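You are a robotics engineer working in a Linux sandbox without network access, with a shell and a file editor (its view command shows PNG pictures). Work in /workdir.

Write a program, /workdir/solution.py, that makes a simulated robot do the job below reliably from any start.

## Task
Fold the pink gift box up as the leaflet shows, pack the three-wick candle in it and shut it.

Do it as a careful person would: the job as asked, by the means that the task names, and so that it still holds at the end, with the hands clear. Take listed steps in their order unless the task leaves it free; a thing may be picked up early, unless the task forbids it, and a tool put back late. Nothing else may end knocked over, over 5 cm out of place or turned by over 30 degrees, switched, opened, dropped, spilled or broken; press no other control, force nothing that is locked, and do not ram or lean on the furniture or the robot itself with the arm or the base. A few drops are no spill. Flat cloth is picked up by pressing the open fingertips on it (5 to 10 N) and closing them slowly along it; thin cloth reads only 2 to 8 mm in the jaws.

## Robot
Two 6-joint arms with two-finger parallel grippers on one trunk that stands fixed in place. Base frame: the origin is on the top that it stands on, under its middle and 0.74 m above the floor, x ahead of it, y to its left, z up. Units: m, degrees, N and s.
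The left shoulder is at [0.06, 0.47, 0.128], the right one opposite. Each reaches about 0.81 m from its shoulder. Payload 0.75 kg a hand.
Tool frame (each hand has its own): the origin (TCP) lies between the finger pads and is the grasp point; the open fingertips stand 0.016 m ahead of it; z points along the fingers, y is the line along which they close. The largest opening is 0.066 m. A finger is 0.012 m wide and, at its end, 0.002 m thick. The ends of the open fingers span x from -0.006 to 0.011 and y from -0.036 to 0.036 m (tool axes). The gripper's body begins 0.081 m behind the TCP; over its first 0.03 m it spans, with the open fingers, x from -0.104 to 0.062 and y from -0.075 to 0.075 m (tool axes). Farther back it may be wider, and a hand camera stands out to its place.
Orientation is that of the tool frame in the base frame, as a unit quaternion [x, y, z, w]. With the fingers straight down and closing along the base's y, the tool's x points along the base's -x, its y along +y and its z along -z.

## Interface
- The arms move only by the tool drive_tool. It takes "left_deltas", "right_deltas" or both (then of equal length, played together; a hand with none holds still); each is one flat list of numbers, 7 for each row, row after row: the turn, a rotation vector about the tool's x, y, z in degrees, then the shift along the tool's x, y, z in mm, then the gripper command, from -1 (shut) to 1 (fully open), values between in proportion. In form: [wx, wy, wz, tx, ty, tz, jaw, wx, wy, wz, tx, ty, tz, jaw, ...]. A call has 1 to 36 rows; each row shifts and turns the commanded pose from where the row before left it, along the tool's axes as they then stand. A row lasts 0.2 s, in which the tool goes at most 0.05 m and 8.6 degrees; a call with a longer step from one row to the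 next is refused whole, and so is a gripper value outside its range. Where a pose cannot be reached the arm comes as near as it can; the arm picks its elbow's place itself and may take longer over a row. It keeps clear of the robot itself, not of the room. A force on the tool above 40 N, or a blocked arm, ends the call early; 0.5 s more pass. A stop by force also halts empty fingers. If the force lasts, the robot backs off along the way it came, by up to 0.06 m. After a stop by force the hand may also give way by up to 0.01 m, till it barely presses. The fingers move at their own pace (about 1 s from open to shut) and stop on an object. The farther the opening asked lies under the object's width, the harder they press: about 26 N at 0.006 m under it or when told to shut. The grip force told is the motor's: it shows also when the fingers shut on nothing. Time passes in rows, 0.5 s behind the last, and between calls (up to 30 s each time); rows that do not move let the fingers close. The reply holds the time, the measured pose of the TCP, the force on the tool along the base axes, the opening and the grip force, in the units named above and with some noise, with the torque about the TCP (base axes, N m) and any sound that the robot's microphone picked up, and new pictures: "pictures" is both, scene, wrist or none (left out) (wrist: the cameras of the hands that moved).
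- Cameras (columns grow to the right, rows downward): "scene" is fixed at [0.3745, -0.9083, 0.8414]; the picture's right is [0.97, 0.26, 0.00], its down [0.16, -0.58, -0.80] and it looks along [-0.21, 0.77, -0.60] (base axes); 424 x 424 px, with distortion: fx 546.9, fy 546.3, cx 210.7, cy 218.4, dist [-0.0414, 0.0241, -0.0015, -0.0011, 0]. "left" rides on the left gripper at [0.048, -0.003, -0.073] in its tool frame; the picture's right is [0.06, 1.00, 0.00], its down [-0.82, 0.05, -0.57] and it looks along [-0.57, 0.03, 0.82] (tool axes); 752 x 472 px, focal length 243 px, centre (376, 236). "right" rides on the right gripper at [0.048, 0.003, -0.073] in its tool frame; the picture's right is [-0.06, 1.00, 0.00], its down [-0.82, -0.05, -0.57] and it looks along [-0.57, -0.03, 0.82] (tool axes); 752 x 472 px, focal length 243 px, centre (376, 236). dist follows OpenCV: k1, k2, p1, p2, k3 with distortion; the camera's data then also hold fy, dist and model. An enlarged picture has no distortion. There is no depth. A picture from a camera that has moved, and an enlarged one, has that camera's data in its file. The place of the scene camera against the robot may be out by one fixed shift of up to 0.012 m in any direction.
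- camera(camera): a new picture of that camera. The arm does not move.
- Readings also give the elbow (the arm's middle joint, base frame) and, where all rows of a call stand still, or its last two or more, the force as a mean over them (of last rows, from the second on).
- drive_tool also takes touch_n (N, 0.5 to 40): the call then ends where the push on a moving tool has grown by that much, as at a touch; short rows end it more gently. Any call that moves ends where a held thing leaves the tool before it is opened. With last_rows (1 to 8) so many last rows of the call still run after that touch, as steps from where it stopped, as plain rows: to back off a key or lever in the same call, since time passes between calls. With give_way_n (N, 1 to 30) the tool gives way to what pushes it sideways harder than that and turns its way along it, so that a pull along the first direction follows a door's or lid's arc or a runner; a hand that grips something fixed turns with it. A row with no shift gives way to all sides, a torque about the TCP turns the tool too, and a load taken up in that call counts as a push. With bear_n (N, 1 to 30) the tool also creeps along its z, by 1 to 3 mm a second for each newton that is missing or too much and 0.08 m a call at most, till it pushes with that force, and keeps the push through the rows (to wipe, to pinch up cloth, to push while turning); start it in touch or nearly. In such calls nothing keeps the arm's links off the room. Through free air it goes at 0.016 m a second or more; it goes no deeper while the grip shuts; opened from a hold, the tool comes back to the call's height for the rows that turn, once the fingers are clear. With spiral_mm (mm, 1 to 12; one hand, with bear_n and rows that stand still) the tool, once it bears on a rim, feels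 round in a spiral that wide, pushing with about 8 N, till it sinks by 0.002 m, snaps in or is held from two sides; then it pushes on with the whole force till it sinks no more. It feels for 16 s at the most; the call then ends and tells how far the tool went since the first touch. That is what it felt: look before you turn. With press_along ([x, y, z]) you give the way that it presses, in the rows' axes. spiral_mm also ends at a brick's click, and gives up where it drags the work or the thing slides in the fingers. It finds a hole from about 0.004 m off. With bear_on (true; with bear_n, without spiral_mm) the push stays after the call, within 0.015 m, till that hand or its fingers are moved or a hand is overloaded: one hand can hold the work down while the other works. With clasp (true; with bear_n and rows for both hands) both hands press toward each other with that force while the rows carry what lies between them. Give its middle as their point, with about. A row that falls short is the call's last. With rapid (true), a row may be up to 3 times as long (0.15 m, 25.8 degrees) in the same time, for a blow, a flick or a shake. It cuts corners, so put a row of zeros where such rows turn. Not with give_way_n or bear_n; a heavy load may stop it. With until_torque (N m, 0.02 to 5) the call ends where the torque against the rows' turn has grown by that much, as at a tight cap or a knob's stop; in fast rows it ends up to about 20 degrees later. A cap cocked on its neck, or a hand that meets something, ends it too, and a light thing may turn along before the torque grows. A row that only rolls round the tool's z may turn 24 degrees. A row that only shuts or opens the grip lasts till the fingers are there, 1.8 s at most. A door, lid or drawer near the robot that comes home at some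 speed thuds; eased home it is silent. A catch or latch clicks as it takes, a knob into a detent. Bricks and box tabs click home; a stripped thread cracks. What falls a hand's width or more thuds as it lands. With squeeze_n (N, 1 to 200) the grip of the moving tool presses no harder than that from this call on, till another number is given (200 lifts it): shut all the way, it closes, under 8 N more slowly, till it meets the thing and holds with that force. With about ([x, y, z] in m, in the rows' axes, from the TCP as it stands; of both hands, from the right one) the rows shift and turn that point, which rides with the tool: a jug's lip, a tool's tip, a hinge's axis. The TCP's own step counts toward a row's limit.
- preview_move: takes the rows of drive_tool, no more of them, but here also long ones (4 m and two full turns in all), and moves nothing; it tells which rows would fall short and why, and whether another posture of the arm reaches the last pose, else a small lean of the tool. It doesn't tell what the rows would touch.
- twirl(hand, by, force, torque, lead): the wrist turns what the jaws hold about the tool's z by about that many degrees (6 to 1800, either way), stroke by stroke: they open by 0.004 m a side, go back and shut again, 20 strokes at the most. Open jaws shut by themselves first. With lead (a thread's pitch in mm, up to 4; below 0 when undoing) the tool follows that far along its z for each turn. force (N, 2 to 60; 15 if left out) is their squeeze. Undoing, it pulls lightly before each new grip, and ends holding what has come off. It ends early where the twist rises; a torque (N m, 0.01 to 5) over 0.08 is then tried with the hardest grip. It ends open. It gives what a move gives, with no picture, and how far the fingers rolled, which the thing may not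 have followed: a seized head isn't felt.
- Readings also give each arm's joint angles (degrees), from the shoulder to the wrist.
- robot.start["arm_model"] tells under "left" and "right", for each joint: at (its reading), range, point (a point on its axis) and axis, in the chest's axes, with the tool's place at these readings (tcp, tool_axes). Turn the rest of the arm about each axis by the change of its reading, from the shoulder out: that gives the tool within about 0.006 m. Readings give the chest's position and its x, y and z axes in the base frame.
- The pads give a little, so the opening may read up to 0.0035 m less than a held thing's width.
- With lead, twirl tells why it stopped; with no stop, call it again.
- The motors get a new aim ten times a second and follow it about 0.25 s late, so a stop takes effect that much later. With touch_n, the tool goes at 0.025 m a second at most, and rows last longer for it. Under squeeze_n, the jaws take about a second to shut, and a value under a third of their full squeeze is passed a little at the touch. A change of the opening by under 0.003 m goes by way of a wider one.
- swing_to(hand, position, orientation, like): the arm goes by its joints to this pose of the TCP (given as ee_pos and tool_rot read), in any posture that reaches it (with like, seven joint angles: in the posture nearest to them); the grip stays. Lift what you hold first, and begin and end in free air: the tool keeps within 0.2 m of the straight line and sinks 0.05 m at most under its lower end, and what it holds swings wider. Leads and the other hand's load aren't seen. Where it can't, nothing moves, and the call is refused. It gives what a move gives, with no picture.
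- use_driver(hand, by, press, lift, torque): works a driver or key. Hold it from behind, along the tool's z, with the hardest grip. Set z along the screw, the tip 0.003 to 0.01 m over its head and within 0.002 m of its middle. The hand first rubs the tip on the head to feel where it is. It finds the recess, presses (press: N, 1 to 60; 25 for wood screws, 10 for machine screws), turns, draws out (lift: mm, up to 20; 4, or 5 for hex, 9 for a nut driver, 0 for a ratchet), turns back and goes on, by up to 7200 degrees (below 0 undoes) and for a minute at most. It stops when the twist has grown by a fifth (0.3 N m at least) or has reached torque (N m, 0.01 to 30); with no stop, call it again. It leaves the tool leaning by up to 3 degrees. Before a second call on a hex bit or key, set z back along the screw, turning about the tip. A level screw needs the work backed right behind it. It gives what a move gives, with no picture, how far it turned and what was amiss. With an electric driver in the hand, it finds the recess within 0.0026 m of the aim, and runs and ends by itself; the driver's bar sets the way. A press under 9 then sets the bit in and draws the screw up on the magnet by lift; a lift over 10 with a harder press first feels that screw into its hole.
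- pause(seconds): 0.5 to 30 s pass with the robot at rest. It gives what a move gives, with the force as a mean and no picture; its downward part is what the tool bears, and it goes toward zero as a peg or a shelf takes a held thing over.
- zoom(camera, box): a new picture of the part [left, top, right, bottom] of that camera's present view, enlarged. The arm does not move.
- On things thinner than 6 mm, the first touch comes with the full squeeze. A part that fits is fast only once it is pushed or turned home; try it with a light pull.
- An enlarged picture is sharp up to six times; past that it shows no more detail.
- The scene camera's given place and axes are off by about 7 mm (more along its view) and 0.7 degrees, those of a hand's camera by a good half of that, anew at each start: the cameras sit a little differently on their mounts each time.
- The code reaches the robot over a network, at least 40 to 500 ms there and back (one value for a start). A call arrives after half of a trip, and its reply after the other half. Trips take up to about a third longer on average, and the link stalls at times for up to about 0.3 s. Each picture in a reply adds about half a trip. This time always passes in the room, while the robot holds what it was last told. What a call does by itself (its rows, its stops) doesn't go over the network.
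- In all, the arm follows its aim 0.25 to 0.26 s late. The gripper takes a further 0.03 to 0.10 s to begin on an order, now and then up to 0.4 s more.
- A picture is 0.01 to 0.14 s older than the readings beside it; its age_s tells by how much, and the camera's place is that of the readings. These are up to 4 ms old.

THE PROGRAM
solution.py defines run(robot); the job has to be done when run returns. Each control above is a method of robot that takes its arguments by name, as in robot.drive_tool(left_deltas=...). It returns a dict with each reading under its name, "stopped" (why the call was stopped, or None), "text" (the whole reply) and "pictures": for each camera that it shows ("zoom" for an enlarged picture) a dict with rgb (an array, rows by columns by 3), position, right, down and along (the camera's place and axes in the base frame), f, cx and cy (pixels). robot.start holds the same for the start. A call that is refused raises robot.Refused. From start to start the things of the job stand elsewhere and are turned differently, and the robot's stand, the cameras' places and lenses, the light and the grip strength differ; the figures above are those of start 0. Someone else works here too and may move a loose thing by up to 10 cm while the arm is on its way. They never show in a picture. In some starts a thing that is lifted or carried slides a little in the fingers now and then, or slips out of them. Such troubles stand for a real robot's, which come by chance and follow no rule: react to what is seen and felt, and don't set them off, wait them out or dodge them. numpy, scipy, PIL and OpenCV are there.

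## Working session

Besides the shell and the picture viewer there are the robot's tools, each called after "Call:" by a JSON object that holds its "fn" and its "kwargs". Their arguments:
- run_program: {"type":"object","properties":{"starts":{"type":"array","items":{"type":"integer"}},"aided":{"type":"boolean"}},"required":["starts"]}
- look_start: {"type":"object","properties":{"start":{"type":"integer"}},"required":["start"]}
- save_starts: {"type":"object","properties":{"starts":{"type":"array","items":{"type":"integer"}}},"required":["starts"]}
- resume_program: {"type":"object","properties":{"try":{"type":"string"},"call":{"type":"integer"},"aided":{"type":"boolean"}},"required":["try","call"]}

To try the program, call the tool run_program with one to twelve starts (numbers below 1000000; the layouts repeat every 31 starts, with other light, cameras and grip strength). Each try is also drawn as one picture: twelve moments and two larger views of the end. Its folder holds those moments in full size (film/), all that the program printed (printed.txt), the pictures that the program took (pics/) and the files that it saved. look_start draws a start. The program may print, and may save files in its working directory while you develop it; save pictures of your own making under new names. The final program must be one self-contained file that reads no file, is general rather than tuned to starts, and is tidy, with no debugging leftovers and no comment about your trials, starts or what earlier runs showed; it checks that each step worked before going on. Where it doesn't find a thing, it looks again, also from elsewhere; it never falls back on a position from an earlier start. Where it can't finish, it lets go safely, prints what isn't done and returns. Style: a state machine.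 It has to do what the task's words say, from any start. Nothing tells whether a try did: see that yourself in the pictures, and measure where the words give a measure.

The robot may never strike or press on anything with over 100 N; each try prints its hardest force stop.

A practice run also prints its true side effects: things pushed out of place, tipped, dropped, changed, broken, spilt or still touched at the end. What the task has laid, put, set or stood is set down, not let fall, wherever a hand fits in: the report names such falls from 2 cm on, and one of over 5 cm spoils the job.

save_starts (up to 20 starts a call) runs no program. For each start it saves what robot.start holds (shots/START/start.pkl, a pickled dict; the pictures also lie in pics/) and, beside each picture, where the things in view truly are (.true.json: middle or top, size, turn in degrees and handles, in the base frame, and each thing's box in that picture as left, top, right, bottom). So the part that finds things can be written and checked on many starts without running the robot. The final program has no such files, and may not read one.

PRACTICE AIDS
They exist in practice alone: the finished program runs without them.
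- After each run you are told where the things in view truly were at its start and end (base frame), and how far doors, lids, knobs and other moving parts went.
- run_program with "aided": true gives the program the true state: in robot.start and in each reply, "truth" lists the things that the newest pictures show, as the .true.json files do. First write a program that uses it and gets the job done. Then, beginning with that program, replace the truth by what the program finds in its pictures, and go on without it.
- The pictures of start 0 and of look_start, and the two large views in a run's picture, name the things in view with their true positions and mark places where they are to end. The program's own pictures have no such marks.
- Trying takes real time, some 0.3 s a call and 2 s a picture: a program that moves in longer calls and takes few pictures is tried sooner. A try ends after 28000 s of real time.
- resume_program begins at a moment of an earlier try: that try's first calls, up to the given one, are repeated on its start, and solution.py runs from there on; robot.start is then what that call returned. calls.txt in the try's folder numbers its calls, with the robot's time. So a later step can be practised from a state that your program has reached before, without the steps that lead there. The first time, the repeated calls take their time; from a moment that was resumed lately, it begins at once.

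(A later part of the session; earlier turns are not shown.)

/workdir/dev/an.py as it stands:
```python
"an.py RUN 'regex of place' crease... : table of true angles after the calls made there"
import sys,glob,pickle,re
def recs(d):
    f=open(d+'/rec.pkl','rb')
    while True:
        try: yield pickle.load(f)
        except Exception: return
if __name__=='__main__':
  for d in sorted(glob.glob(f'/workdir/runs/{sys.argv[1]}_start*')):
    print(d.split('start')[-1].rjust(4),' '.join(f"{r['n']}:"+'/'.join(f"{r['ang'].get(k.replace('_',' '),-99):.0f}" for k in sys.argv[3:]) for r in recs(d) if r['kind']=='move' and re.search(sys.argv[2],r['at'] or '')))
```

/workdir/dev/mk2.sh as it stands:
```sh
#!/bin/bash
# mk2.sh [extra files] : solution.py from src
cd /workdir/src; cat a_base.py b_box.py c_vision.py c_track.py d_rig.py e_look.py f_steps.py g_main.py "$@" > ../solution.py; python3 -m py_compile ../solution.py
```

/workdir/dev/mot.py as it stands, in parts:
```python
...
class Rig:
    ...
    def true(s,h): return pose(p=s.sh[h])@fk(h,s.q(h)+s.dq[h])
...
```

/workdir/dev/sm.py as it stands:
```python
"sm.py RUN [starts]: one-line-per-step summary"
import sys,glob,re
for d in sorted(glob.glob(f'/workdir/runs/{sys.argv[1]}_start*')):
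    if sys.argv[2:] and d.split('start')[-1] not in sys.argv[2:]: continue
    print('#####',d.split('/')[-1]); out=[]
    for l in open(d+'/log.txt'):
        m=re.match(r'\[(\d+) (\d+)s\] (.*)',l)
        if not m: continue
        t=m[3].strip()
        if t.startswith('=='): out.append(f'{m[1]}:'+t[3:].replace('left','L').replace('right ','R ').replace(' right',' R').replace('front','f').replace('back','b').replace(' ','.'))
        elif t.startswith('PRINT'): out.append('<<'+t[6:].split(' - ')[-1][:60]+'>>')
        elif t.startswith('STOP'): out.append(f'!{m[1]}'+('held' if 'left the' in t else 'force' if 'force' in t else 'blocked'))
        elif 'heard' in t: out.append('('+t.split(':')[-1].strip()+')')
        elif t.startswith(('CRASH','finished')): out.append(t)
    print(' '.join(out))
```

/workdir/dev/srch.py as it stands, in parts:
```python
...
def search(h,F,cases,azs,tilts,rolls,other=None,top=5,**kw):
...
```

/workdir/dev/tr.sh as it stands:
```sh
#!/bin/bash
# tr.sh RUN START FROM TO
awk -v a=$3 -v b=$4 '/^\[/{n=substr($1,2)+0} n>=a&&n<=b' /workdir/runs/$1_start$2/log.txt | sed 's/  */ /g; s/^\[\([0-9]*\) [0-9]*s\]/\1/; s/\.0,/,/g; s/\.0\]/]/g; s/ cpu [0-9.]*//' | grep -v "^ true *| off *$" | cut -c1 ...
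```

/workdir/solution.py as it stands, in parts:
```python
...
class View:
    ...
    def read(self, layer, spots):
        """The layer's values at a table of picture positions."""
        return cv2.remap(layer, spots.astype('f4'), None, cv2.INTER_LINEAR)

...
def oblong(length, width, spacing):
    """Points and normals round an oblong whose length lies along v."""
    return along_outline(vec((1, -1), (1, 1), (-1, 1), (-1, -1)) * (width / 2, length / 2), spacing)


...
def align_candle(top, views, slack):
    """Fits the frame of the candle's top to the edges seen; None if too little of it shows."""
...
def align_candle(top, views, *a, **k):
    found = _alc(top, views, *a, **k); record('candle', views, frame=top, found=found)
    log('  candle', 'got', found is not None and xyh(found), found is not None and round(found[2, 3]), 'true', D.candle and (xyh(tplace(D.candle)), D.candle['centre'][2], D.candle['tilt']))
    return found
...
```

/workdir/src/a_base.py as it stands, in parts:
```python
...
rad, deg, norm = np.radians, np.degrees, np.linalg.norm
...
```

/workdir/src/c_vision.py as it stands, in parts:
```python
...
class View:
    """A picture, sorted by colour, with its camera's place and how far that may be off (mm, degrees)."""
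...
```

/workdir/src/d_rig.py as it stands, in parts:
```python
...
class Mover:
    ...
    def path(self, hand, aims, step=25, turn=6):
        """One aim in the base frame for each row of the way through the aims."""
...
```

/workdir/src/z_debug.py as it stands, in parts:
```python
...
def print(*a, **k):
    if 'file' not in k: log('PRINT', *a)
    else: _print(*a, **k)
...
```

```bash
cd /workdir && ls runs | tail -20; ls runs/065_start29 | head; ls runs/065_start29/pics | wc -l; ls runs/065_start29/film | head -20; du -sh runs; df -h /workdir; nproc; sed -n 81,200p runs/066_start8/log.txt | awk '{print $3,$4,$5,$6, ($0 ~ /every row/ ? "OK" : "short")}' | tr '\n' ';'
```

```text
053_start29
054_start29
055_start29
056_start29
057_start29
058_start29
059_start29
060_start29
061_start29
062_start29
063_start29
064_start29
064_start5
065_start0
065_start11
065_start13
065_start29
065_start7
065_start8
066_start8
calls.txt
film
film.png
log.txt
pics
printed.txt
rec.pkl
snaps.pkl
solution.py
220
00_0s.png
01_29s.png
02_57s.png
03_93s.png
04_122s.png
05_158s.png
06_203s.png
07_255s.png
08_315s.png
09_441s.png
10_554s.png
11_654s.png
1.1G	runs
Filesystem      Size  Used Avail Use% Mounted on
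/dev/vda        252G  2.6G   79G   4% /
2
-55 0 200 0 OK;-55 0 200 20 OK;-55 45 140 0 short;-55 45 140 20 short;-55 45 155 0 short;-55 45 155 20 OK;-55 45 170 0 short;-55 45 170 20 OK;-55 45 185 0 OK;-55 45 185 20 OK;-55 45 200 0 OK;-55 45 200 20 OK;-55 90 140 0 short;-55 90 140 20 short;-55 90 155 0 short;-55 90 155 20 short;-55 90 170 0 short;-55 90 170 20 short;-55 90 185 0 OK;-55 90 185 20 OK;-55 90 200 0 OK;-55 90 200 20 OK;-15 -90 140 0 short;-15 -90 140 20 short;-15 -90 155 0 short;-15 -90 155 20 short;-15 -90 170 0 short;-15 -90 170 20 short;-15 -90 185 0 OK;-15 -90 185 20 OK;-15 -90 200 0 OK;-15 -90 200 20 OK;-15 -45 140 0 short;-15 -45 140 20 short;-15 -45 155 0 short;-15 -45 155 20 OK;-15 -45 170 0 short;-15 -45 170 20 OK;-15 -45 185 0 OK;-15 -45 185 20 OK;-15 -45 200 0 OK;-15 -45 200 20 OK;-15 0 140 0 OK;-15 0 140 20 OK;-15 0 155 0 OK;-15 0 155 20 OK;-15 0 170 0 OK;-15 0 170 20 OK;-15 0 185 0 OK;-15 0 185 20 OK;-15 0 200 0 OK;-15 0 200 20 OK;-15 45 140 0 short;-15 45 140 20 short;-15 45 155 0 short;-15 45 155 20 OK;-15 45 170 0 OK;-15 45 170 20 OK;-15 45 185 0 OK;-15 45 185 20 OK;-15 45 200 0 OK;-15 45 200 20 OK;-15 90 140 0 short;-15 90 140 20 short;-15 90 155 0 short;-15 90 155 20 short;-15 90 170 0 short;-15 90 170 20 short;-15 90 185 0 OK;-15 90 185 20 OK;-15 90 200 0 OK;-15 90 200 20 OK;
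```

```bash
cd /workdir; dev/mk2.sh; python3 dev/sm.py 065; python3 - <<'E'
import json,numpy as np
for k in range(31):
    for t in json.load(open(f'/workdir/shots/{k}/pics/000_scene.true.json'))['things']:
        if 'candle' in t['name']:
            x,y=np.array(t['centre'][:2])*1000; az=np.degrees(np.arctan2(y-470,x-60)); rel=(t['yaw']-90-az+90)%180-90
            print(k,round(x),round(y),'reach',round(np.hypot(x-60,y-470)),'closing-vs-radial',round(rel),end=' | ')
E
```

```text
##### 065_start0
0:find_blank 17:find_candle 20:drag_blank 33:park_candle 49:survey_again 62:flip_ear.f 77:raise_wall.f 95:slide_to_b_station 107:flip_ear.b 122:raise_wall.b 151:fold_ear.L.f 167:fold_ear.L.b 175:fold_ear.R.f !181held 194:fold_ear.R.b 202:right_b_wall.R 210:raise_side.R 221:roll_side.R 233:raise_side.L 254:roll_side.L !261held 266:seat_side.L (click, click) 276:seat_side.R (click, click) 288:pack_candle !295force <<stopped in row 4 (left hand): the force on the tool passed i>> 295:recover 300:pack_candle 320:fold_wing.R 335:shut_lid.R 366:shut_lid.R <<the box has moved>> 368:recover 373:shut_lid.R !378force !383force !384force <<stopped in row 3 (left hand): the force on the tool passed i>> 384:recover 392:shut_lid.R <<Not done: shut_lid right>> finished Rfear=90 fro=90 Rout=90 Rtop=86 Rinn=93 Lfear=90 Rbear=90 Lout=90 bac=92 Ltop=89 Linn=91 Rwin=88 lid=56 Lbear=90 Lwin=103 tuc=-48
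##### 065_start11
0:find_blank 17:find_candle 20:drag_blank 33:park_candle 49:survey_again 62:flip_ear.f 77:raise_wall.f 95:slide_to_b_station 107:flip_ear.b 121:raise_wall.b !141force 150:fold_ear.L.f 166:fold_ear.L.b 174:fold_ear.R.f 192:fold_ear.R.b 200:right_b_wall.R 208:raise_side.R 219:roll_side.R 231:raise_side.L 252:roll_side.L 264:seat_side.L (click, click) 274:seat_side.R (click, click) 286:pack_candle 306:fold_wing.R 321:shut_lid.R <<the lid and its wing are not between the fingers>> 336:recover 341:fold_wing.R <<the box is not where it should be>> 358:recover 363:fold_wing.R 378:shut_lid.R 409:shut_lid.R !414force !419force !420force <<stopped in row 3 (left hand): the force on the tool passed i>> 420:recover 428:shut_lid.R <<Not done: shut_lid right>> finished Rfear=90 fro=90 Rout=90 Rtop=84 Rinn=95 Rbear=90 Lfear=90 bac=92 Lout=90 Rwin=88 Lbear=90 lid=57 tuc=-48 Linn=91 Ltop=88 Lwin=101
##### 065_start13
0:find_blank 17:find_candle 21:drag_blank 34:park_candle 50:survey_again 63:flip_ear.f 77:raise_wall.f 95:slide_to_b_station 107:flip_ear.b 121:raise_wall.b !141force 150:fold_ear.L.f 166:fold_ear.L.b 174:fold_ear.R.f 192:fold_ear.R.b 200:right_b_wall.R 208:raise_side.R 219:roll_side.R 231:roll_side.R !235force 243:roll_side.R !247force !249force !251force <<stopped in row 2 (right hand): the force on the tool passed >> 251:recover 259:roll_side.R <<Not done: roll_side right>> finished Lfear=86 Lbear=78 fro=83 bac=86 Rfear=85 Rout=51 Rbear=83 Rwin=12 Rinn=61 Rtop=41
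##### 065_start29
0:find_blank 17:find_candle 21:drag_blank 34:park_candle 50:survey_again 63:flip_ear.f 77:raise_wall.f 95:slide_to_b_station 107:flip_ear.b 121:raise_wall.b 150:fold_ear.L.f 166:fold_ear.L.b 174:fold_ear.R.f 192:fold_ear.R.b 200:right_b_wall.R 208:raise_side.R 219:roll_side.R !224held !225held 231:raise_side.L 252:roll_side.R <<the box has moved>> 256:recover 261:roll_side.R !273force !274force 281:roll_side.R <<Not done: roll_side right>> finished Rfear=85 fro=73 Rout=51 Rtop=46 Lfear=87 Rinn=63 Rbear=83 Lout=43 bac=86 Ltop=21 Lbear=82 Rwin=13
##### 065_start7
0:find_blank 17:find_candle 21:drag_blank 34:park_candle 57:survey_again 70:flip_ear.f 84:raise_wall.f 102:slide_to_b_station 114:flip_ear.b 128:raise_wall.b 157:fold_ear.L.f 173:fold_ear.L.b 181:fold_ear.R.f 199:fold_ear.R.b 207:right_b_wall.R 215:raise_side.R 226:roll_side.R 238:raise_side.L 259:roll_side.L 271:seat_side.L (click, click) 281:seat_side.L 291:seat_side.L 301:seat_side.L <<Not done: seat_side left>> (click, click) finished Rfear=90 fro=90 Lfear=90 Rout=90 Rtop=80 Rinn=99 Lout=89 Rbear=89 Ltop=90 Linn=89 bac=86 Rwin=14 Lbear=89
##### 065_start8
0:find_blank 17:find_candle 21:park_candle 37:drag_blank 50:survey_again 63:flip_ear.f 78:raise_wall.f 96:slide_to_b_station 108:flip_ear.b 123:raise_wall.b 152:fold_ear.L.f 168:fold_ear.L.b 176:fold_ear.R.f 194:fold_ear.R.b 202:right_b_wall.R 210:raise_side.R 221:roll_side.R !226held 233:raise_side.L 254:roll_side.L 266:seat_side.L (click, click) 276:seat_side.R (click, click) 288:pack_candle !297held <<the candle has slipped out of the fingers>> 299:recover 304:pack_candle <<the candle could not be gripped>> 343:recover 346:pack_candle <<the candle could not be gripped>> 385:recover 388:pack_candle <<Not done: pack_candle>> finished Linn=90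 Ltop=90 Lout=89 Lfear=90 Lbear=89 fro=90 bac=85 Rfear=90 Rout=89 Rbear=89 Rtop=90 Rinn=90 Rwin=12
0 165 278 reach 219 closing-vs-radial 9 | 1 121 293 reach 187 closing-vs-radial -13 | 2 73 298 reach 172 closing-vs-radial 34 | 3 195 259 reach 250 closing-vs-radial -73 | 4 203 263 reach 252 closing-vs-radial 84 | 5 110 261 reach 215 closing-vs-radial 64 | 6 78 297 reach 174 closing-vs-radial 1 | 7 39 225 reach 246 closing-vs-radial 23 | 8 173 327 reach 182 closing-vs-radial -60 | 9 136 343 reach 148 closing-vs-radial -14 | 10 91 285 reach 188 closing-vs-radial 27 | 11 241 304 reach 246 closing-vs-radial -7 | 12 87 235 reach 237 closing-vs-radial -25 | 13 79 267 reach 204 closing-vs-radial -38 | 14 100 235 reach 238 closing-vs-radial -74 | 15 236 211 reach 313 closing-vs-radial -62 | 16 193 256 reach 252 closing-vs-radial -30 | 17 202 293 reach 227 closing-vs-radial 73 | 18 71 275 reach 195 closing-vs-radial 86 | 19 104 290 reach 185 closing-vs-radial 22 | 20 216 333 reach 208 closing-vs-radial -47 | 21 103 260 reach 214 closing-vs-radial -56 | 22 167 255 reach 240 closing-vs-radial 39 | 23 176 242 reach 256 closing-vs-radial -20 | 24 134 284 reach 200 closing-vs-radial 28 | 25 182 259 reach 244 closing-vs-radial 60 | 26 94 303 reach 170 closing-vs-radial -66 | 27 97 295 reach 179 closing-vs-radial 52 | 28 111 262 reach 214 closing-vs-radial 23 | 29 108 269 reach 207 closing-vs-radial 15 | 30 99 256 reach 218 closing-vs-radial 20 | 
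```

```bash
cd /workdir && python3 - <<'E'
import sys,glob,re
sys.path.insert(0,'dev')
from an import recs
for d in sorted(glob.glob('runs/065_start*')):
    print(d.split('start')[-1])
    out=[];last=None
    for r in recs(d):
        if r['kind']=='move' and r['at'] and re.search('right_back|raise_side|roll_side|seat',r['at']) or r['kind']=='track' and re.search('right_back|raise_side|roll_side|seat|ear right back',r['step']):
            a=r['ang']; s=' '.join(f"{a[k]:.0f}" for k in('front','back'))+' e'+'/'.join(f"{a[k]:.0f}" for k in('right front ear','right back ear'))+' R'+'/'.join(f"{a['right '+k]:.0f}" for k in('outer','top','inner'))+' L'+'/'.join(f"{a['left '+k]:.0f}" for k in('outer','top','inner'))
            if s!=last and r['n']<(232 if '7' not in d[-1] else 239): out.append(f"   {r['n']} {r.get('at') or 'look'} {s}")
            last=s
    print('\n'.join(out))
E
```

```text
0
   202 look 90 72 e85/83 R0/1/-0 L0/0/-0
   204 right_back_wall:1165 90 73 e85/83 R0/1/-0 L0/0/-0
   205 right_back_wall:1166 93 93 e85/83 R0/1/-0 L0/0/-0
   206 right_back_wall:1167 90 89 e85/83 R0/1/-0 L0/0/-0
   213 raise_side:1205 72 84 e85/82 R0/1/-0 L1/0/-0
   214 raise_side:1206 71 84 e85/82 R0/1/-0 L1/0/-0
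   215 raise_side:1208 90 83 e85/82 R24/7/6 L1/0/-0
   216 raise_side:1209 89 82 e90/90 R90/51/13 L1/0/-0
   217 raise_side:1211 90 82 e86/83 R47/24/2 L1/0/-0
   219 raise_side:1214 89 82 e86/83 R47/24/2 L1/0/-0
   220 raise_side:1214 89 82 e85/83 R47/24/2 L1/0/-0
   223 roll_side:1223 89 82 e85/83 R47/24/1 L1/0/-0
   224 roll_side:1224 89 83 e90/90 R90/85/41 L1/0/-0
   225 roll_side:1227 89 84 e89/89 R88/91/48 L1/0/-0
   226 roll_side:1227 89 85 e89/90 R89/94/64 L1/0/-0
   227 roll_side:1227 89 85 e89/89 R89/93/69 L1/0/-0
   228 roll_side:1227 89 85 e90/90 R90/70/107 L1/0/-0
   229 roll_side:1227 89 85 e90/90 R90/71/109 L1/0/-0
   230 roll_side:1229 89 85 e90/90 R90/73/106 L1/0/-0
   231 roll_side:1230 89 85 e90/90 R90/74/105 L1/0/-0
11
   200 look 89 70 e84/82 R0/1/-0 L0/0/-0
   202 right_back_wall:1165 90 70 e84/82 R0/1/-0 L0/0/-0
   203 right_back_wall:1166 93 93 e84/82 R0/1/-0 L0/0/-0
   204 right_back_wall:1167 90 85 e84/82 R0/1/-0 L0/0/-0
   211 raise_side:1205 76 81 e84/82 R1/1/-0 L0/0/-0
   212 raise_side:1206 75 81 e84/82 R1/1/-0 L0/0/-0
   213 raise_side:1208 89 80 e84/82 R24/8/6 L1/0/-0
   214 raise_side:1209 89 80 e90/91 R90/50/14 L1/0/-0
   215 raise_side:1211 89 80 e85/82 R47/23/2 L1/0/-0
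   220 roll_side:1222 89 80 e85/82 R47/23/1 L1/0/-0
   221 roll_side:1223 89 80 e85/82 R46/23/1 L1/0/-0
   222 roll_side:1224 90 81 e89/89 R87/78/50 L1/0/-0
   223 roll_side:1227 90 82 e89/89 R88/79/61 L1/0/-0
   224 roll_side:1227 90 82 e89/89 R88/79/80 L1/0/-0
   225 roll_side:1227 90 82 e89/89 R89/79/89 L1/0/-0
   226 roll_side:1227 90 82 e90/90 R90/71/109 L1/0/-0
   228 roll_side:1229 90 82 e90/90 R90/71/108 L1/0/-0
13
   200 look 89 72 e85/83 R0/1/-0 L0/1/-0
   203 right_back_wall:1166 93 93 e85/83 R0/1/-0 L0/1/-0
   204 right_back_wall:1167 90 86 e85/83 R0/1/-0 L0/1/-0
   207 right_back_wall:1169 90 86 e85/82 R0/1/-0 L0/1/-0
   211 raise_side:1205 75 82 e85/82 R1/1/-0 L0/1/-0
   212 raise_side:1206 74 82 e85/82 R1/1/-0 L1/1/-0
   213 raise_side:1208 89 81 e85/82 R22/9/8 L1/1/-0
   214 raise_side:1209 89 80 e90/90 R90/48/13 L1/1/-0
   215 raise_side:1211 89 80 e85/83 R47/22/2 L1/1/-0
   220 roll_side:1222 89 80 e85/83 R47/22/1 L1/1/-0
   222 roll_side:1224 89 82 e90/90 R90/64/65 L1/1/-0
   223 roll_side:1227 89 82 e89/89 R87/70/72 L1/1/-0
   224 roll_side:1227 89 82 e89/89 R88/73/86 L1/1/-0
   225 roll_side:1227 89 82 e89/89 R89/75/96 L1/1/-0
   226 roll_side:1227 89 82 e90/90 R90/70/110 L1/1/-0
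   228 roll_side:1229 90 82 e86/83 R51/40/61 L1/1/-0
29
   200 look 89 71 e85/79 R0/1/-0 L0/0/-0
   202 right_back_wall:1165 88 73 e85/79 R0/1/-0 L0/0/-0
   203 right_back_wall:1166 93 93 e85/79 R0/1/-0 L0/0/-0
   204 right_back_wall:1167 90 87 e85/79 R0/1/-0 L0/0/-0
   211 raise_side:1205 74 84 e85/79 R0/1/-0 L1/0/-0
   213 raise_side:1208 88 82 e85/79 R18/8/7 L3/0/-0
   214 raise_side:1209 88 80 e90/90 R90/50/13 L1/0/-0
   215 raise_side:1211 88 80 e85/79 R47/23/2 L1/0/-0
   220 roll_side:1222 88 80 e85/79 R47/23/1 L1/0/-0
   222 roll_side:1224 87 82 e89/91 R89/79/48 L1/0/-0
   223 roll_side:1227 87 82 e89/89 R88/83/57 L1/0/-0
   224 roll_side:1227 88 83 e89/89 R88/87/68 L1/0/-0
   225 roll_side:1227 88 84 e89/89 R88/74/90 L1/0/-0
   226 roll_side:1227 88 84 e90/89 R90/70/106 L1/0/-0
   227 roll_side:1227 88 84 e90/90 R90/70/110 L1/0/-0
   228 roll_side:1229 88 84 e90/90 R90/71/108 L1/0/-0
7
   207 look 90 72 e84/80 R0/1/-0 L0/1/-0
   209 right_back_wall:1165 90 74 e84/80 R0/1/-0 L0/1/-0
   210 right_back_wall:1166 93 93 e84/80 R0/1/-0 L0/1/-0
   211 right_back_wall:1167 91 90 e84/80 R0/1/-0 L0/1/-0
   218 raise_side:1205 77 86 e84/80 R0/1/-0 L0/1/-0
   219 raise_side:1206 76 86 e84/80 R0/1/-0 L1/1/-0
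   220 raise_side:1208 89 85 e84/80 R24/8/6 L1/1/-0
   221 raise_side:1209 88 83 e90/90 R90/52/12 L1/1/-0
   222 raise_side:1211 88 83 e84/80 R47/24/2 L1/1/-0
   227 roll_side:1222 88 83 e84/80 R47/24/1 L1/1/-0
   229 roll_side:1224 88 83 e90/90 R90/79/45 L1/1/-0
   230 roll_side:1227 88 84 e89/90 R88/90/49 L1/1/-0
   231 roll_side:1227 88 85 e89/89 R89/96/60 L1/1/-0
   232 roll_side:1227 88 86 e89/89 R89/92/70 L1/1/-0
   233 roll_side:1227 88 86 e90/90 R90/74/106 L1/1/-0
   234 roll_side:1227 88 86 e90/90 R90/78/102 L1/1/-0
   235 roll_side:1229 88 86 e90/90 R90/78/101 L1/1/-0
8
   202 look 89 73 e85/83 R0/1/-0 L0/1/-0
   205 right_back_wall:1166 92 93 e85/83 R0/1/-0 L0/1/-0
   206 right_back_wall:1167 90 88 e85/83 R0/1/-0 L0/1/-0
   213 raise_side:1205 78 84 e85/83 R0/1/-0 L0/1/-0
   215 raise_side:1208 88 83 e85/83 R24/8/6 L1/1/-0
   216 raise_side:1209 88 83 e90/90 R90/50/13 L1/1/-0
   217 raise_side:1211 88 83 e85/83 R47/23/2 L1/1/-0
   222 roll_side:1222 88 83 e85/83 R47/23/1 L1/1/-0
   224 roll_side:1224 88 83 e90/90 R90/84/41 L1/1/-0
   225 roll_side:1227 88 84 e89/89 R88/92/46 L1/1/-0
   226 roll_side:1227 89 86 e89/89 R89/96/59 L1/1/-0
   227 roll_side:1227 89 86 e89/89 R89/97/64 L1/1/-0
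   228 roll_side:1227 90 86 e90/89 R90/70/105 L1/1/-0
   229 roll_side:1227 90 86 e90/90 R90/71/109 L1/1/-0
   230 roll_side:1229 90 86 e90/90 R90/77/102 L1/1/-0
```

```bash
cd /workdir && dev/tr.sh 065 11 306 336; echo; dev/tr.sh 065 0 320 366
```

```text
306 track 3 prior [215.4, -6.2, -0.2] got [215.8, -6.2, -0.2] true [215, -9, 0] 
306 == fold_wing right
308 . hold:1106 | l g66 e[0,1,-6] F[-4,9,-6]
308 track 1 prior [215.8, -6.2, -0.2] got [217.1, -11.3, -0.3] true [215, -9, 0] 
309 . hold:1107 | l g28 e[-1,-1,-2] F[2,-2,4]
310 . hold:1108 box[212, -10, 1] | l g2 e[-2,0,-6] F[3,-4,2]
311 . hold:1116 | l g2 e[-2,0,-5] F[4,-10,12]
312 . hold:1117 | l g2 e[-1,0,-5] F[4,-10,11] | r g66 e[1,1,0] F[2,0,-1]
313 track 3 prior [215.8, -6.2, -0.2] got [212.6, -7.1, 1.3] true [212, -10, 1] 
315 . overfold_wing:1400 | r g16 e[0,0,2] F[0,-9,2]
316 . overfold_wing:1401 bac=87 Rwin=158 lid=-3 box[209, -8, 0] | l g2 e[-4,1,-5] F[-4,5,6] | r g17 e[1,2,-1] F[1,-3,4]
317 . leave_wing:1407 Rwin=80 lid=-1 | r g44 e[1,0,-1] F[3,11,-4]
318 . leave_wing:1409 | r g44 e[1,1,-1] F[-7,-4,-1]
320 . fold_wing:1414 | l g2 e[-4,1,-5] F[-4,4,8] | r g66 e[-2,2,-4] F[-1,-2,-5]
321 track 3 prior [212.6, -7.1, 1.3] got [210.2, -5.1, -0.2] true [209, -8, 0] 
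 true bac=87 Rwin=80 | off Rwin=5 tuc=-4
321 == shut_lid right
322 . let_go:1093 | l g30 e[-2,1,-6] F[8,-13,2]
325 . hold:1106 | r g66 e[0,2,-3] F[-2,-8,-4]
325 track 1 prior [210.2, -5.1, -0.2] got [212.3, -4.3, -0.3] true [209, -8, 0] 
326 . hold:1107 | r g28 e[-2,2,-2] F[1,1,4]
327 . hold:1108 box[206, -7, -1] | r g2 e[-3,1,-3] F[-3,-5,3]
328 . hold:1116 | r g2 e[-3,1,-2] F[0,-1,14]
329 . hold:1117 | l g66 e[-1,1,-4] F[2,-3,-4] | r g2 e[-3,1,-2] F[0,0,13]
330 track 3 prior [210.2, -5.1, -0.2] got [207.2, -5.1, -1.3] true [206, -7, -1] 
 true | off tuc=-3
332 . overfold_wing:1400 | l g16 e[1,0,1] F[-1,10,-1]
333 . overfold_wing:1401 bac=92 lid=14 Lwin=19 box[210, -10, 0] | l g19 e[-2,1,-1] F[-1,2,6] | r g2 e[2,3,-2] F[4,1,15]
334 . shut_lid:1429 lid=5 | l g0 e[0,0,0] F[-1,11,1]
335 . let_go:1093 | r g31 e[1,0,-7] F[8,12,0]
336 PRINT shut_lid right - the lid and its wing are not between the fingers
336 == recover

320 track 3 prior [214.9, -0.3, -0.5] got [215.9, -0.6, -0.5] true [219, 1, -1] 
 true lid=-1 | off 
320 == fold_wing right
322 . hold:1106 | l g66 e[0,2,-5] F[-4,9,-4]
322 track 1 prior [215.9, -0.6, -0.5] got [216.3, -5.2, -1.6] true [219, 1, -1] 
323 . hold:1107 | l g28 e[-2,0,-2] F[1,-1,4]
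324 . hold:1108 | l g2 e[-2,0,-3] F[1,-1,5]
325 . hold:1116 | l g2 e[-2,0,-2] F[3,-6,13]
326 . hold:1117 | l g2 e[-2,0,-2] F[2,-7,13] | r g66 e[0,1,-3] F[0,1,0]
327 track 3 prior [215.9, -0.6, -0.5] got [213.8, 0.6, 0.4] true [218, 0, 0] 
329 . overfold_wing:1400 | r g16 e[0,0,1] F[0,-9,0]
330 . overfold_wing:1401 bac=88 Rwin=160 lid=-3 | l g2 e[-3,-1,-2] F[3,-8,14] | r g17 e[3,1,-1] F[1,0,4]
331 . leave_wing:1407 Rwin=82 lid=-2 | r g44 e[1,0,0] F[4,10,-2]
332 . leave_wing:1409 | r g44 e[0,0,0] F[-7,-5,-1]
334 . fold_wing:1414 | l g2 e[-3,0,-2] F[2,-5,12] | r g66 e[-2,1,-3] F[-4,-1,-4]
335 track 3 prior [213.8, 0.6, 0.4] got [212.5, 2.3, -0.4] true [216, 0, -1] 
 true bac=88 Rwin=82 | off Rwin=10
335 == shut_lid right
336 . let_go:1093 | l g30 e[0,2,-5] F[7,-11,0]
339 . hold:1106 | r g66 e[0,2,-4] F[-5,-9,-6]
339 track 1 prior [212.5, 2.3, -0.4] got [213.8, -0.5, -0.4] true [216, 1, -1] 
340 . hold:1107 | r g28 e[-1,1,-2] F[2,2,4]
341 . hold:1108 box[214, 1, -2] | r g2 e[0,0,-3] F[2,3,7]
342 . hold:1116 | r g2 e[0,0,-2] F[2,5,12]
343 . hold:1117 | l g66 e[-1,1,-4] F[4,-4,-3] | r g2 e[0,0,-2] F[2,5,12]
344 track 3 prior [212.5, 2.3, -0.4] got [211.8, 0.4, -1.2] true [214, 1, -2] 
 true | off tuc=-4
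346 . overfold_wing:1400 | l g16 e[0,-1,2] F[-1,11,-1]
347 . overfold_wing:1401 bac=91 lid=-3 Lwin=154 | l g19 e[3,1,0] F[1,0,5] | r g2 e[-1,0,-2] F[-1,-2,11]
348 . shut_lid:1429 Lwin=172 box[213, -1, 0] | l g6 e[4,1,0] F[-1,18,3]
349 . let_go:1093 box[211, -3, 0] | r g30 e[1,1,-6] F[8,13,1]
351 . shut_lid:1434 lid=8 box[210, -4, -3] | l g6 e[0,0,1] F[-8,10,1]
353 . shut_lid:1438 | r g16 e[-1,-1,-1] F[-2,-12,-4]
354 . shut_lid:1439 lid=24 tuc=2 box[211, 1, 5] | r g36 e[-4,-3,8] F[-3,2,13]
355 . leave_wing:1407 lid=27 Lwin=103 | l g43 e[0,0,0] F[5,-11,-5]
356 . leave_wing:1409 | l g43 e[-1,0,1] F[-9,5,-2]
357 . shut_lid:1442 Rwin=89 lid=88 box[223, -1, 9] | r g37 e[2,0,1] F[-10,-11,1]
358 . shut_lid:1445 lid=72 box[233, -1, 11] | r g53 e[1,1,-8] F[-2,-1,-6]
359 . press_lid:1454 lid=50 | r g0 e[0,1,-1] F[-5,-12,-4]
360 . press_lid:1455 lid=88 | r g0 e[-1,2,3] F[-2,2,16]
361 . press_lid:1456 lid=85 | r g0 e[1,0,-5] F[-2,-1,-6]
362 . press_lid:1456 lid=53 | r g0 e[2,0,-2] F[6,10,0]
365 . press_lid:1457 | l g66 e[-2,2,-7] F[2,0,-7] | r g66 e[1,1,-3] F[3,4,-5]
366 track 3 prior [211.8, 0.4, -1.2] got [226.7, -2.9, 6.4] true [234, -1, 11] 
 true bac=92 Rwin=88 lid=53 Lwin=103 | off 
366 == shut_lid right
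```

```bash
cd /workdir && dev/tr.sh 065 11 286 306; dev/tr.sh 065 8 288 304; ls runs/065_start11/pics | grep -E "^(28[6-9]|29|30[0-6]).*png"
```

```text
286 track 3 prior [216.4, -6.7, 0] got [215.4, -6.2, -0.2] true [214, -9, 0] 
 true Rtop=84 Rinn=95 | off 
286 == pack_candle
288 . find_candle:1266 | l g66 e[-1,2,-3] F[1,-1,-8]
289 candle got [29.6, 251.4, -59.9] 31 true ([30, 250, 120], 0.017, 0)
291 . take_candle:1289 | l g66 e[-1,-1,1] F[-1,-2,7]
292 . take_candle:1290 | l g66 e[-1,-1,0] F[-1,-1,7]
292 candle got [30.2, 248.7, -59.9] 27 true ([30, 250, 120], 0.017, 0)
293 . take_candle:1298 | l g66 e[0,0,0] F[1,-2,5]
294 . take_candle:1299 | l g52 e[0,1,-1] F[0,0,6]
295 . take_candle:1301 | l g52 e[0,0,0] F[-1,1,-11]
296 . pack_candle:1360 | l g52 e[0,1,1] F[0,-1,-10]
297 . pack_candle:1363 | l g52 e[-1,3,-5] F[-8,18,-6]
298 . pack_candle:1366 | l g52 e[-1,0,-5] F[2,-5,3]
299 . pack_candle:1367 | l g52 e[-1,0,-3] F[2,-5,10]
300 . pack_candle:1369 | l g59 e[-3,1,-3] F[-1,5,-1]
301 . pack_candle:1370 | l g59 e[-2,1,-9] F[-6,14,-5]
302 . pack_candle:1371 | l g59 e[-1,1,-8] F[-7,15,-4]
303 . pack_candle:1372 | l g59 e[-3,0,-4] F[8,-12,3]
303 candle got [212.8, -6.3, 0.3] 32 true ([212, -5, -180], 0.02, 0)
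305 . pack_candle:1375 | l g66 e[0,-1,-2] F[4,-5,-1] | r g66 e[1,1,0] F[2,2,-2]
306 track 3 prior [215.4, -6.2, -0.2] got [215.8, -6.2, -0.2] true [215, -9, 0] 
306 == fold_wing right
288 track 3 prior [217.2, -7.9, -0.1] got [217.9, -8.1, -0.1] true [216, -7, 0] 
 true Rtop=90 Rinn=90 | off 
288 == pack_candle
290 . find_candle:1266 | l g66 e[-1,1,-2] F[-4,2,-6]
291 candle got [231.9, 426.2, 1.7] 34 true ([227, 427, 2], 0.017, 0)
293 . take_candle:1289 | l g66 e[0,0,1] F[0,1,6]
294 . take_candle:1290 | l g66 e[-1,0,1] F[0,1,5]
294 candle got [231.6, 423.4, 1.7] 27 true ([227, 427, 2], 0.017, 0)
295 . take_candle:1298 | l g66 e[0,0,16] F[0,1,5]
296 . take_candle:1299 | l g51 e[0,0,15] F[0,1,7]
297 STOP go stopped in row 2 (left hand): the held thing left the tool; the commanded pose is now the measured one
297 . take_candle:1301 | l g3 e[3,-1,17] F[0,2,6]
298 . pack_candle:1360 | l g0 e[0,0,1] F[1,1,-6]
299 . pack_candle:1363 | l g0 e[0,1,-5] F[-8,15,-4]
299 PRINT pack_candle - the candle has slipped out of the fingers
299 == recover
300 . back_away:1514 | l g20 e[-1,2,-7] F[0,-3,4]
301 . back_away:1515 | l g20 e[2,1,-3] F[7,-10,2]
303 . recover:1524 | l g66 e[0,0,-4] F[6,-6,1] | r g66 e[0,0,-2] F[1,0,2]
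304 track 3 prior [217.9, -8.1, -0.1] got [218, -8.3, -0.1] true [216, -7, 0] 
304 == pack_candle
295_left.png
295_right.png
296_zoom.png
```

```bash
cd /workdir && ls runs/065_start11/pics | grep png | tr '\n' ' '; echo; sed -n 286,296p runs/065_start11/calls.txt | cut -c1-150; python3 - <<'E'
import sys
sys.path.insert(0,'dev')
from an import recs
print(' '.join(v[0] for r in recs('runs/065_start11') if r['kind']!='move' for v in r['views']))
E
```

```text
000_left.png 000_right.png 000_scene.png 003_left.png 003_right.png 005_zoom.png 007_left.png 007_right.png 010_left.png 010_right.png 013_left.png 013_right.png 015_left.png 015_right.png 018_left.png 018_right.png 022_zoom.png 025_left.png 026_zoom.png 030_right.png 041_left.png 041_right.png 043_zoom.png 047_left.png 060_left.png 061_zoom.png 063_left.png 063_right.png 064_zoom.png 067_left.png 067_right.png 069_left.png 069_right.png 072_left.png 072_right.png 074_left.png 074_right.png 077_left.png 077_right.png 081_zoom.png 084_right.png 098_left.png 098_right.png 099_zoom.png 105_right.png 121_left.png 121_right.png 122_zoom.png 124_right.png 130_left.png 130_right.png 131_zoom.png 135_left.png 135_right.png 136_zoom.png 138_right.png 151_left.png 151_right.png 152_zoom.png 157_right.png 184_left.png 184_right.png 185_zoom.png 187_right.png 193_left.png 193_right.png 194_zoom.png 201_left.png 201_right.png 202_zoom.png 210_left.png 210_right.png 211_zoom.png 216_left.png 221_left.png 221_right.png 222_zoom.png 230_left.png 230_right.png 231_zoom.png 239_left.png 239_right.png 240_zoom.png 247_left.png 247_right.png 249_zoom.png 259_left.png 259_right.png 261_zoom.png 273_left.png 273_right.png 274_zoom.png 278_right.png 283_left.png 283_right.png 284_zoom.png 295_left.png 295_right.png 296_zoom.png 308_left.png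 308_right.png 309_zoom.png 311_left.png 319_left.png 319_right.png 320_zoom.png 324_right.png 331_left.png 331_right.png 332_zoom.png 334_left.png 335_zoom.png 339_left.png 349_left.png 352_left.png 352_right.png 353_zoom.png 356_left.png 360_left.png 360_right.png 361_zoom.png 368_left.png 368_right.png 369_zoom.png 374_right.png 378_left.png 378_right.png 379_zoom.png 390_left.png 390_right.png 391_zoom.png 393_left.png 397_left.png 397_right.png 398_zoom.png 405_left.png 405_right.png 406_zoom.png 407_left.png 407_right.png 408_zoom.png 413_left.png 413_right.png 414_zoom.png 416_left.png 420_left.png 420_right.png 421_zoom.png 428_left.png 428_right.png 429_zoom.png 434_right.png 438_left.png 438_right.png 439_zoom.png 461_left.png 461_right.png 462_zoom.png 464_right.png 468_left.png 468_right.png 469_zoom.png 481_left.png 481_right.png 482_zoom.png 
286 591.0 s zoom
287 593.0 s swing_to
288 593.9 s drive_tool
289 594.1 s zoom
290 596.9 s swing_to
291 598.5 s drive_tool
292 599.3 s drive_tool
293 600.9 s drive_tool
294 602.3 s drive_tool
295 603.4 s drive_tool
296 605.0 s drive_tool
019_left 020_zoom 023_right 032_left 032_right 033_zoom 036_left 045_left 046_zoom 048_left 048_right 049_zoom 064_right 076_left 076_right 077_zoom 082_right 094_left 094_right 095_zoom 097_right 102_left 102_right 103_zoom 106_left 106_right 107_zoom 109_right 120_left 120_right 121_zoom 126_right 149_left 149_right 150_zoom 152_right 157_left 157_right 158_zoom 165_left 165_right 166_zoom 173_left 173_right 174_zoom 178_left 183_left 183_right 184_zoom 191_left 191_right 192_zoom 199_left 199_right 200_zoom 207_left 207_right 208_zoom 218_left 218_right 219_zoom 230_left 230_right 231_zoom 235_right 240_left 240_right 241_zoom 251_left 251_right 252_zoom 263_left 263_right 264_zoom 266_left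 273_left 273_right 274_zoom 278_right 285_left 285_right 286_zoom 288_left 289_zoom 292_left 302_left 305_left 305_right 306_zoom 308_left 312_left 312_right 313_zoom 320_left 320_right 321_zoom 325_right 329_left 329_right 330_zoom 340_left 340_right 341_zoom 343_left 347_left 347_right 348_zoom 355_left 355_right 356_zoom 357_left 357_right 358_zoom 362_left 362_right 363_zoom 365_left 369_left 369_right 370_zoom 377_left 377_right 378_zoom 382_right 386_left 386_right 387_zoom 408_left 408_right 409_zoom 411_right 415_left 415_right 416_zoom 427_left 427_right 428_zoom
```

```bash
cd /workdir && cat runs/065_start11/pics/339_left.json | head -c 700; echo; cat runs/065_start11/pics/335_zoom.json | head -c 700; cat > dev/data.py <<'E'
"records of a run with their pictures resolved"
import glob,json,pickle,numpy as np,cv2,os
def recs(d):
    f=open(d+'/rec.pkl','rb')
    while True:
        try: yield pickle.load(f)
        except Exception: return
def load(d):
    files={c:sorted(glob.glob(f'{d}/pics/*_{c}.json'),key=lambda p:int(os.path.basename(p).split('_')[0])) for c in('left','right','zoom')}
    at={c:0 for c in files}; out=[]; known={}
    for r in recs(d):
        if r['kind']=='move': continue
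        r['files']=[]; r['dir']=d
        for name,cam,slack,f,c in r['views']:
            k=name.split('_')[1]
            while name not in known:
                p=files[k][at[k]]; at[k]+=1; j=json.load(open(p)); j=j.get('camera',j) if not 'position' in j else j
                if os.path.basename(p).startswith('000'): continue
                if (abs(j['f']-f)<.01 and abs(j['cx']-c[0])<.01 and abs(j['cy']-c[1])<.01) if k=='zoom' else (np.linalg.norm(np.array(j['position'])*1000-cam[:3,3])<40 and np.dot(j['along'],cam[:3,2])>.985 and np.dot(j['right'],cam[:3,0])>.985): known[name]=p[:-4]+'png'
            r['files'].append(known[name])
        out.append(r)
    return out
def views(r,View):
    return [View(dict(rgb=cv2.imread(p)[...,::-1],f=f,cx=c[0],cy=c[1]),cam.copy(),tuple(slack)) for p,(_,cam,slack,f,c) in zip(r['files'],r['views'])]
E
python3 - <<'E'
import sys,os
sys.path.insert(0,'dev')
from data import *
for r in load('runs/065_start11'):
    if r['kind']=='candle' or r['n']<80: print(r['n'],r['kind'],r['step'],[os.path.basename(p) for p in r['files']])
E
```

```text
{"position": [0.0633, 0.2777, 0.1589], "right": [0.5228, -0.8514, -0.0427], "down": [-0.6597, -0.4359, 0.6123], "along": [-0.5399, -0.2918, -0.7895], "f": 243.2, "cx": 376.0, "cy": 236.0, "age_s": 0.014}
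{"position": [0.5711, -0.3332, 0.8246], "right": [0.7632, 0.6462, 0.0], "down": [0.5435, -0.6419, -0.5409], "along": [-0.3496, 0.4128, -0.8411], "f": 1120.5, "cx": 267.0, "cy": 458.1, "age_s": 0.092}20 candle find_candle ['025_left.png', '026_zoom.png']
23 track drag_blank ['030_right.png']
33 track drag_blank ['041_left.png', '041_right.png', '043_zoom.png']
36 candle park_candle ['047_left.png']
46 candle park_candle ['060_left.png', '061_zoom.png']
49 track park_candle ['063_left.png', '063_right.png', '064_zoom.png']
64 track flip_ear front ['084_right.png']
77 track flip_ear front ['098_left.png', '098_right.png', '099_zoom.png']
289 candle pack_candle ['334_left.png', '335_zoom.png']
292 candle pack_candle ['339_left.png']
303 candle pack_candle ['349_left.png']
```

```bash
cd /workdir && python3 - <<'E'
import cv2,numpy as np
d='runs/065_start11/pics/'
a=[cv2.imread(d+f) for f in('334_left.png','339_left.png','349_left.png')]
z=cv2.imread(d+'335_zoom.png'); print(z.shape); z=cv2.resize(z,(472,472)); z=np.hstack([z,np.zeros((472,280,3),'u1')])
cv2.imwrite('pics/m1.png',np.vstack([np.hstack(a[:2]),np.hstack([a[2],z])]))
E
```

```text
(424, 424, 3)
```

View /workdir/pics/m1.png

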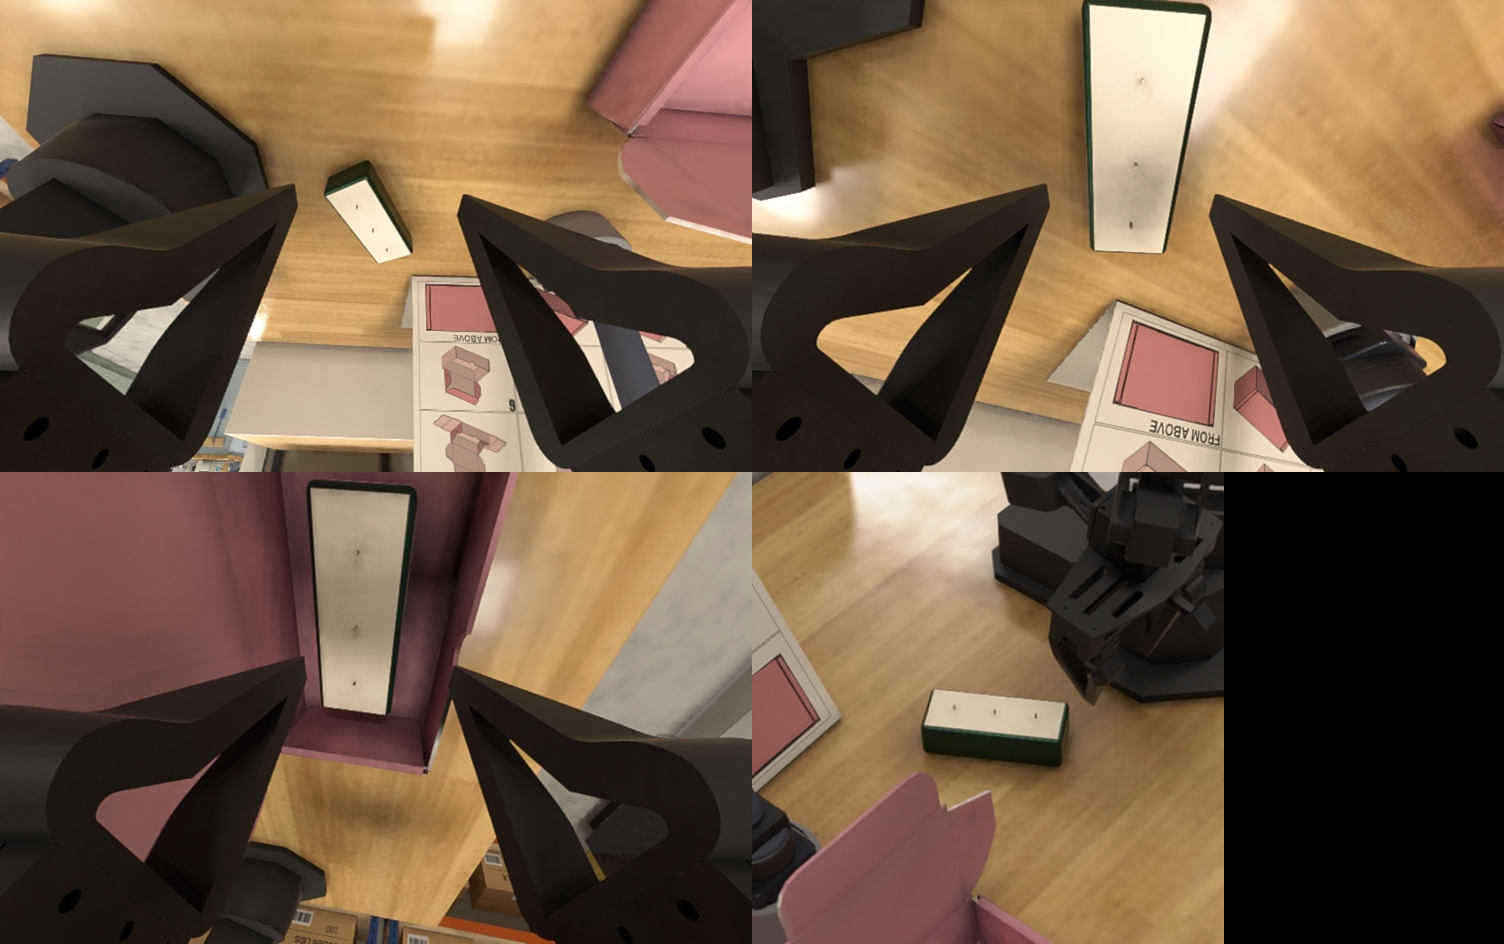

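```bash
cd /workdir && cat > dev/t.py <<'E'
import sys,glob
sys.path.insert(0,'/workdir/dev')
from data import *
exec(open('/workdir/solution.py').read().split('# ==DEBUG==')[0])
R=[r for d in sorted(glob.glob('/workdir/runs/065_start*')) for r in load(d) if r['kind']=='candle' and r['found'] is not None]
V=[views(r,View) for r in R]
for dl,dw in ((4,4),(6,6),(8,8),(7,7),(8,7),(10,8)):
    WAX_RIM,WAX_NORMAL=oblong(125-dl,52-dw,4); z={1:[],2:[]}
    for r,v in zip(R,V):
        f=align_candle(r['found'],v,(20,20,15,.7,.7,10))
        if f is not None: z[len(v)].append(f[2,3]-(3 if r['tcandle']['centre'][2]>.019 else 0))
    print(dl,dw,{k:(len(x),np.median(x).round(1),np.std(x).round(1)) for k,x in z.items()})
E
python3 dev/t.py
```

```text
4 4 {1: (20, np.float64(25.1), np.float64(0.9)), 2: (27, np.float64(33.8), np.float64(4.0))}
6 6 {1: (20, np.float64(28.9), np.float64(0.8)), 2: (27, np.float64(33.9), np.float64(2.0))}
8 8 {1: (20, np.float64(32.6), np.float64(0.8)), 2: (27, np.float64(33.8), np.float64(1.0))}
7 7 {1: (20, np.float64(30.7), np.float64(0.8)), 2: (27, np.float64(33.6), np.float64(1.2))}
8 7 {1: (20, np.float64(31.3), np.float64(0.8)), 2: (27, np.float64(33.7), np.float64(1.1))}
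10 8 {1: (20, np.float64(33.7), np.float64(0.8)), 2: (27, np.float64(34.0), np.float64(1.1))}
```

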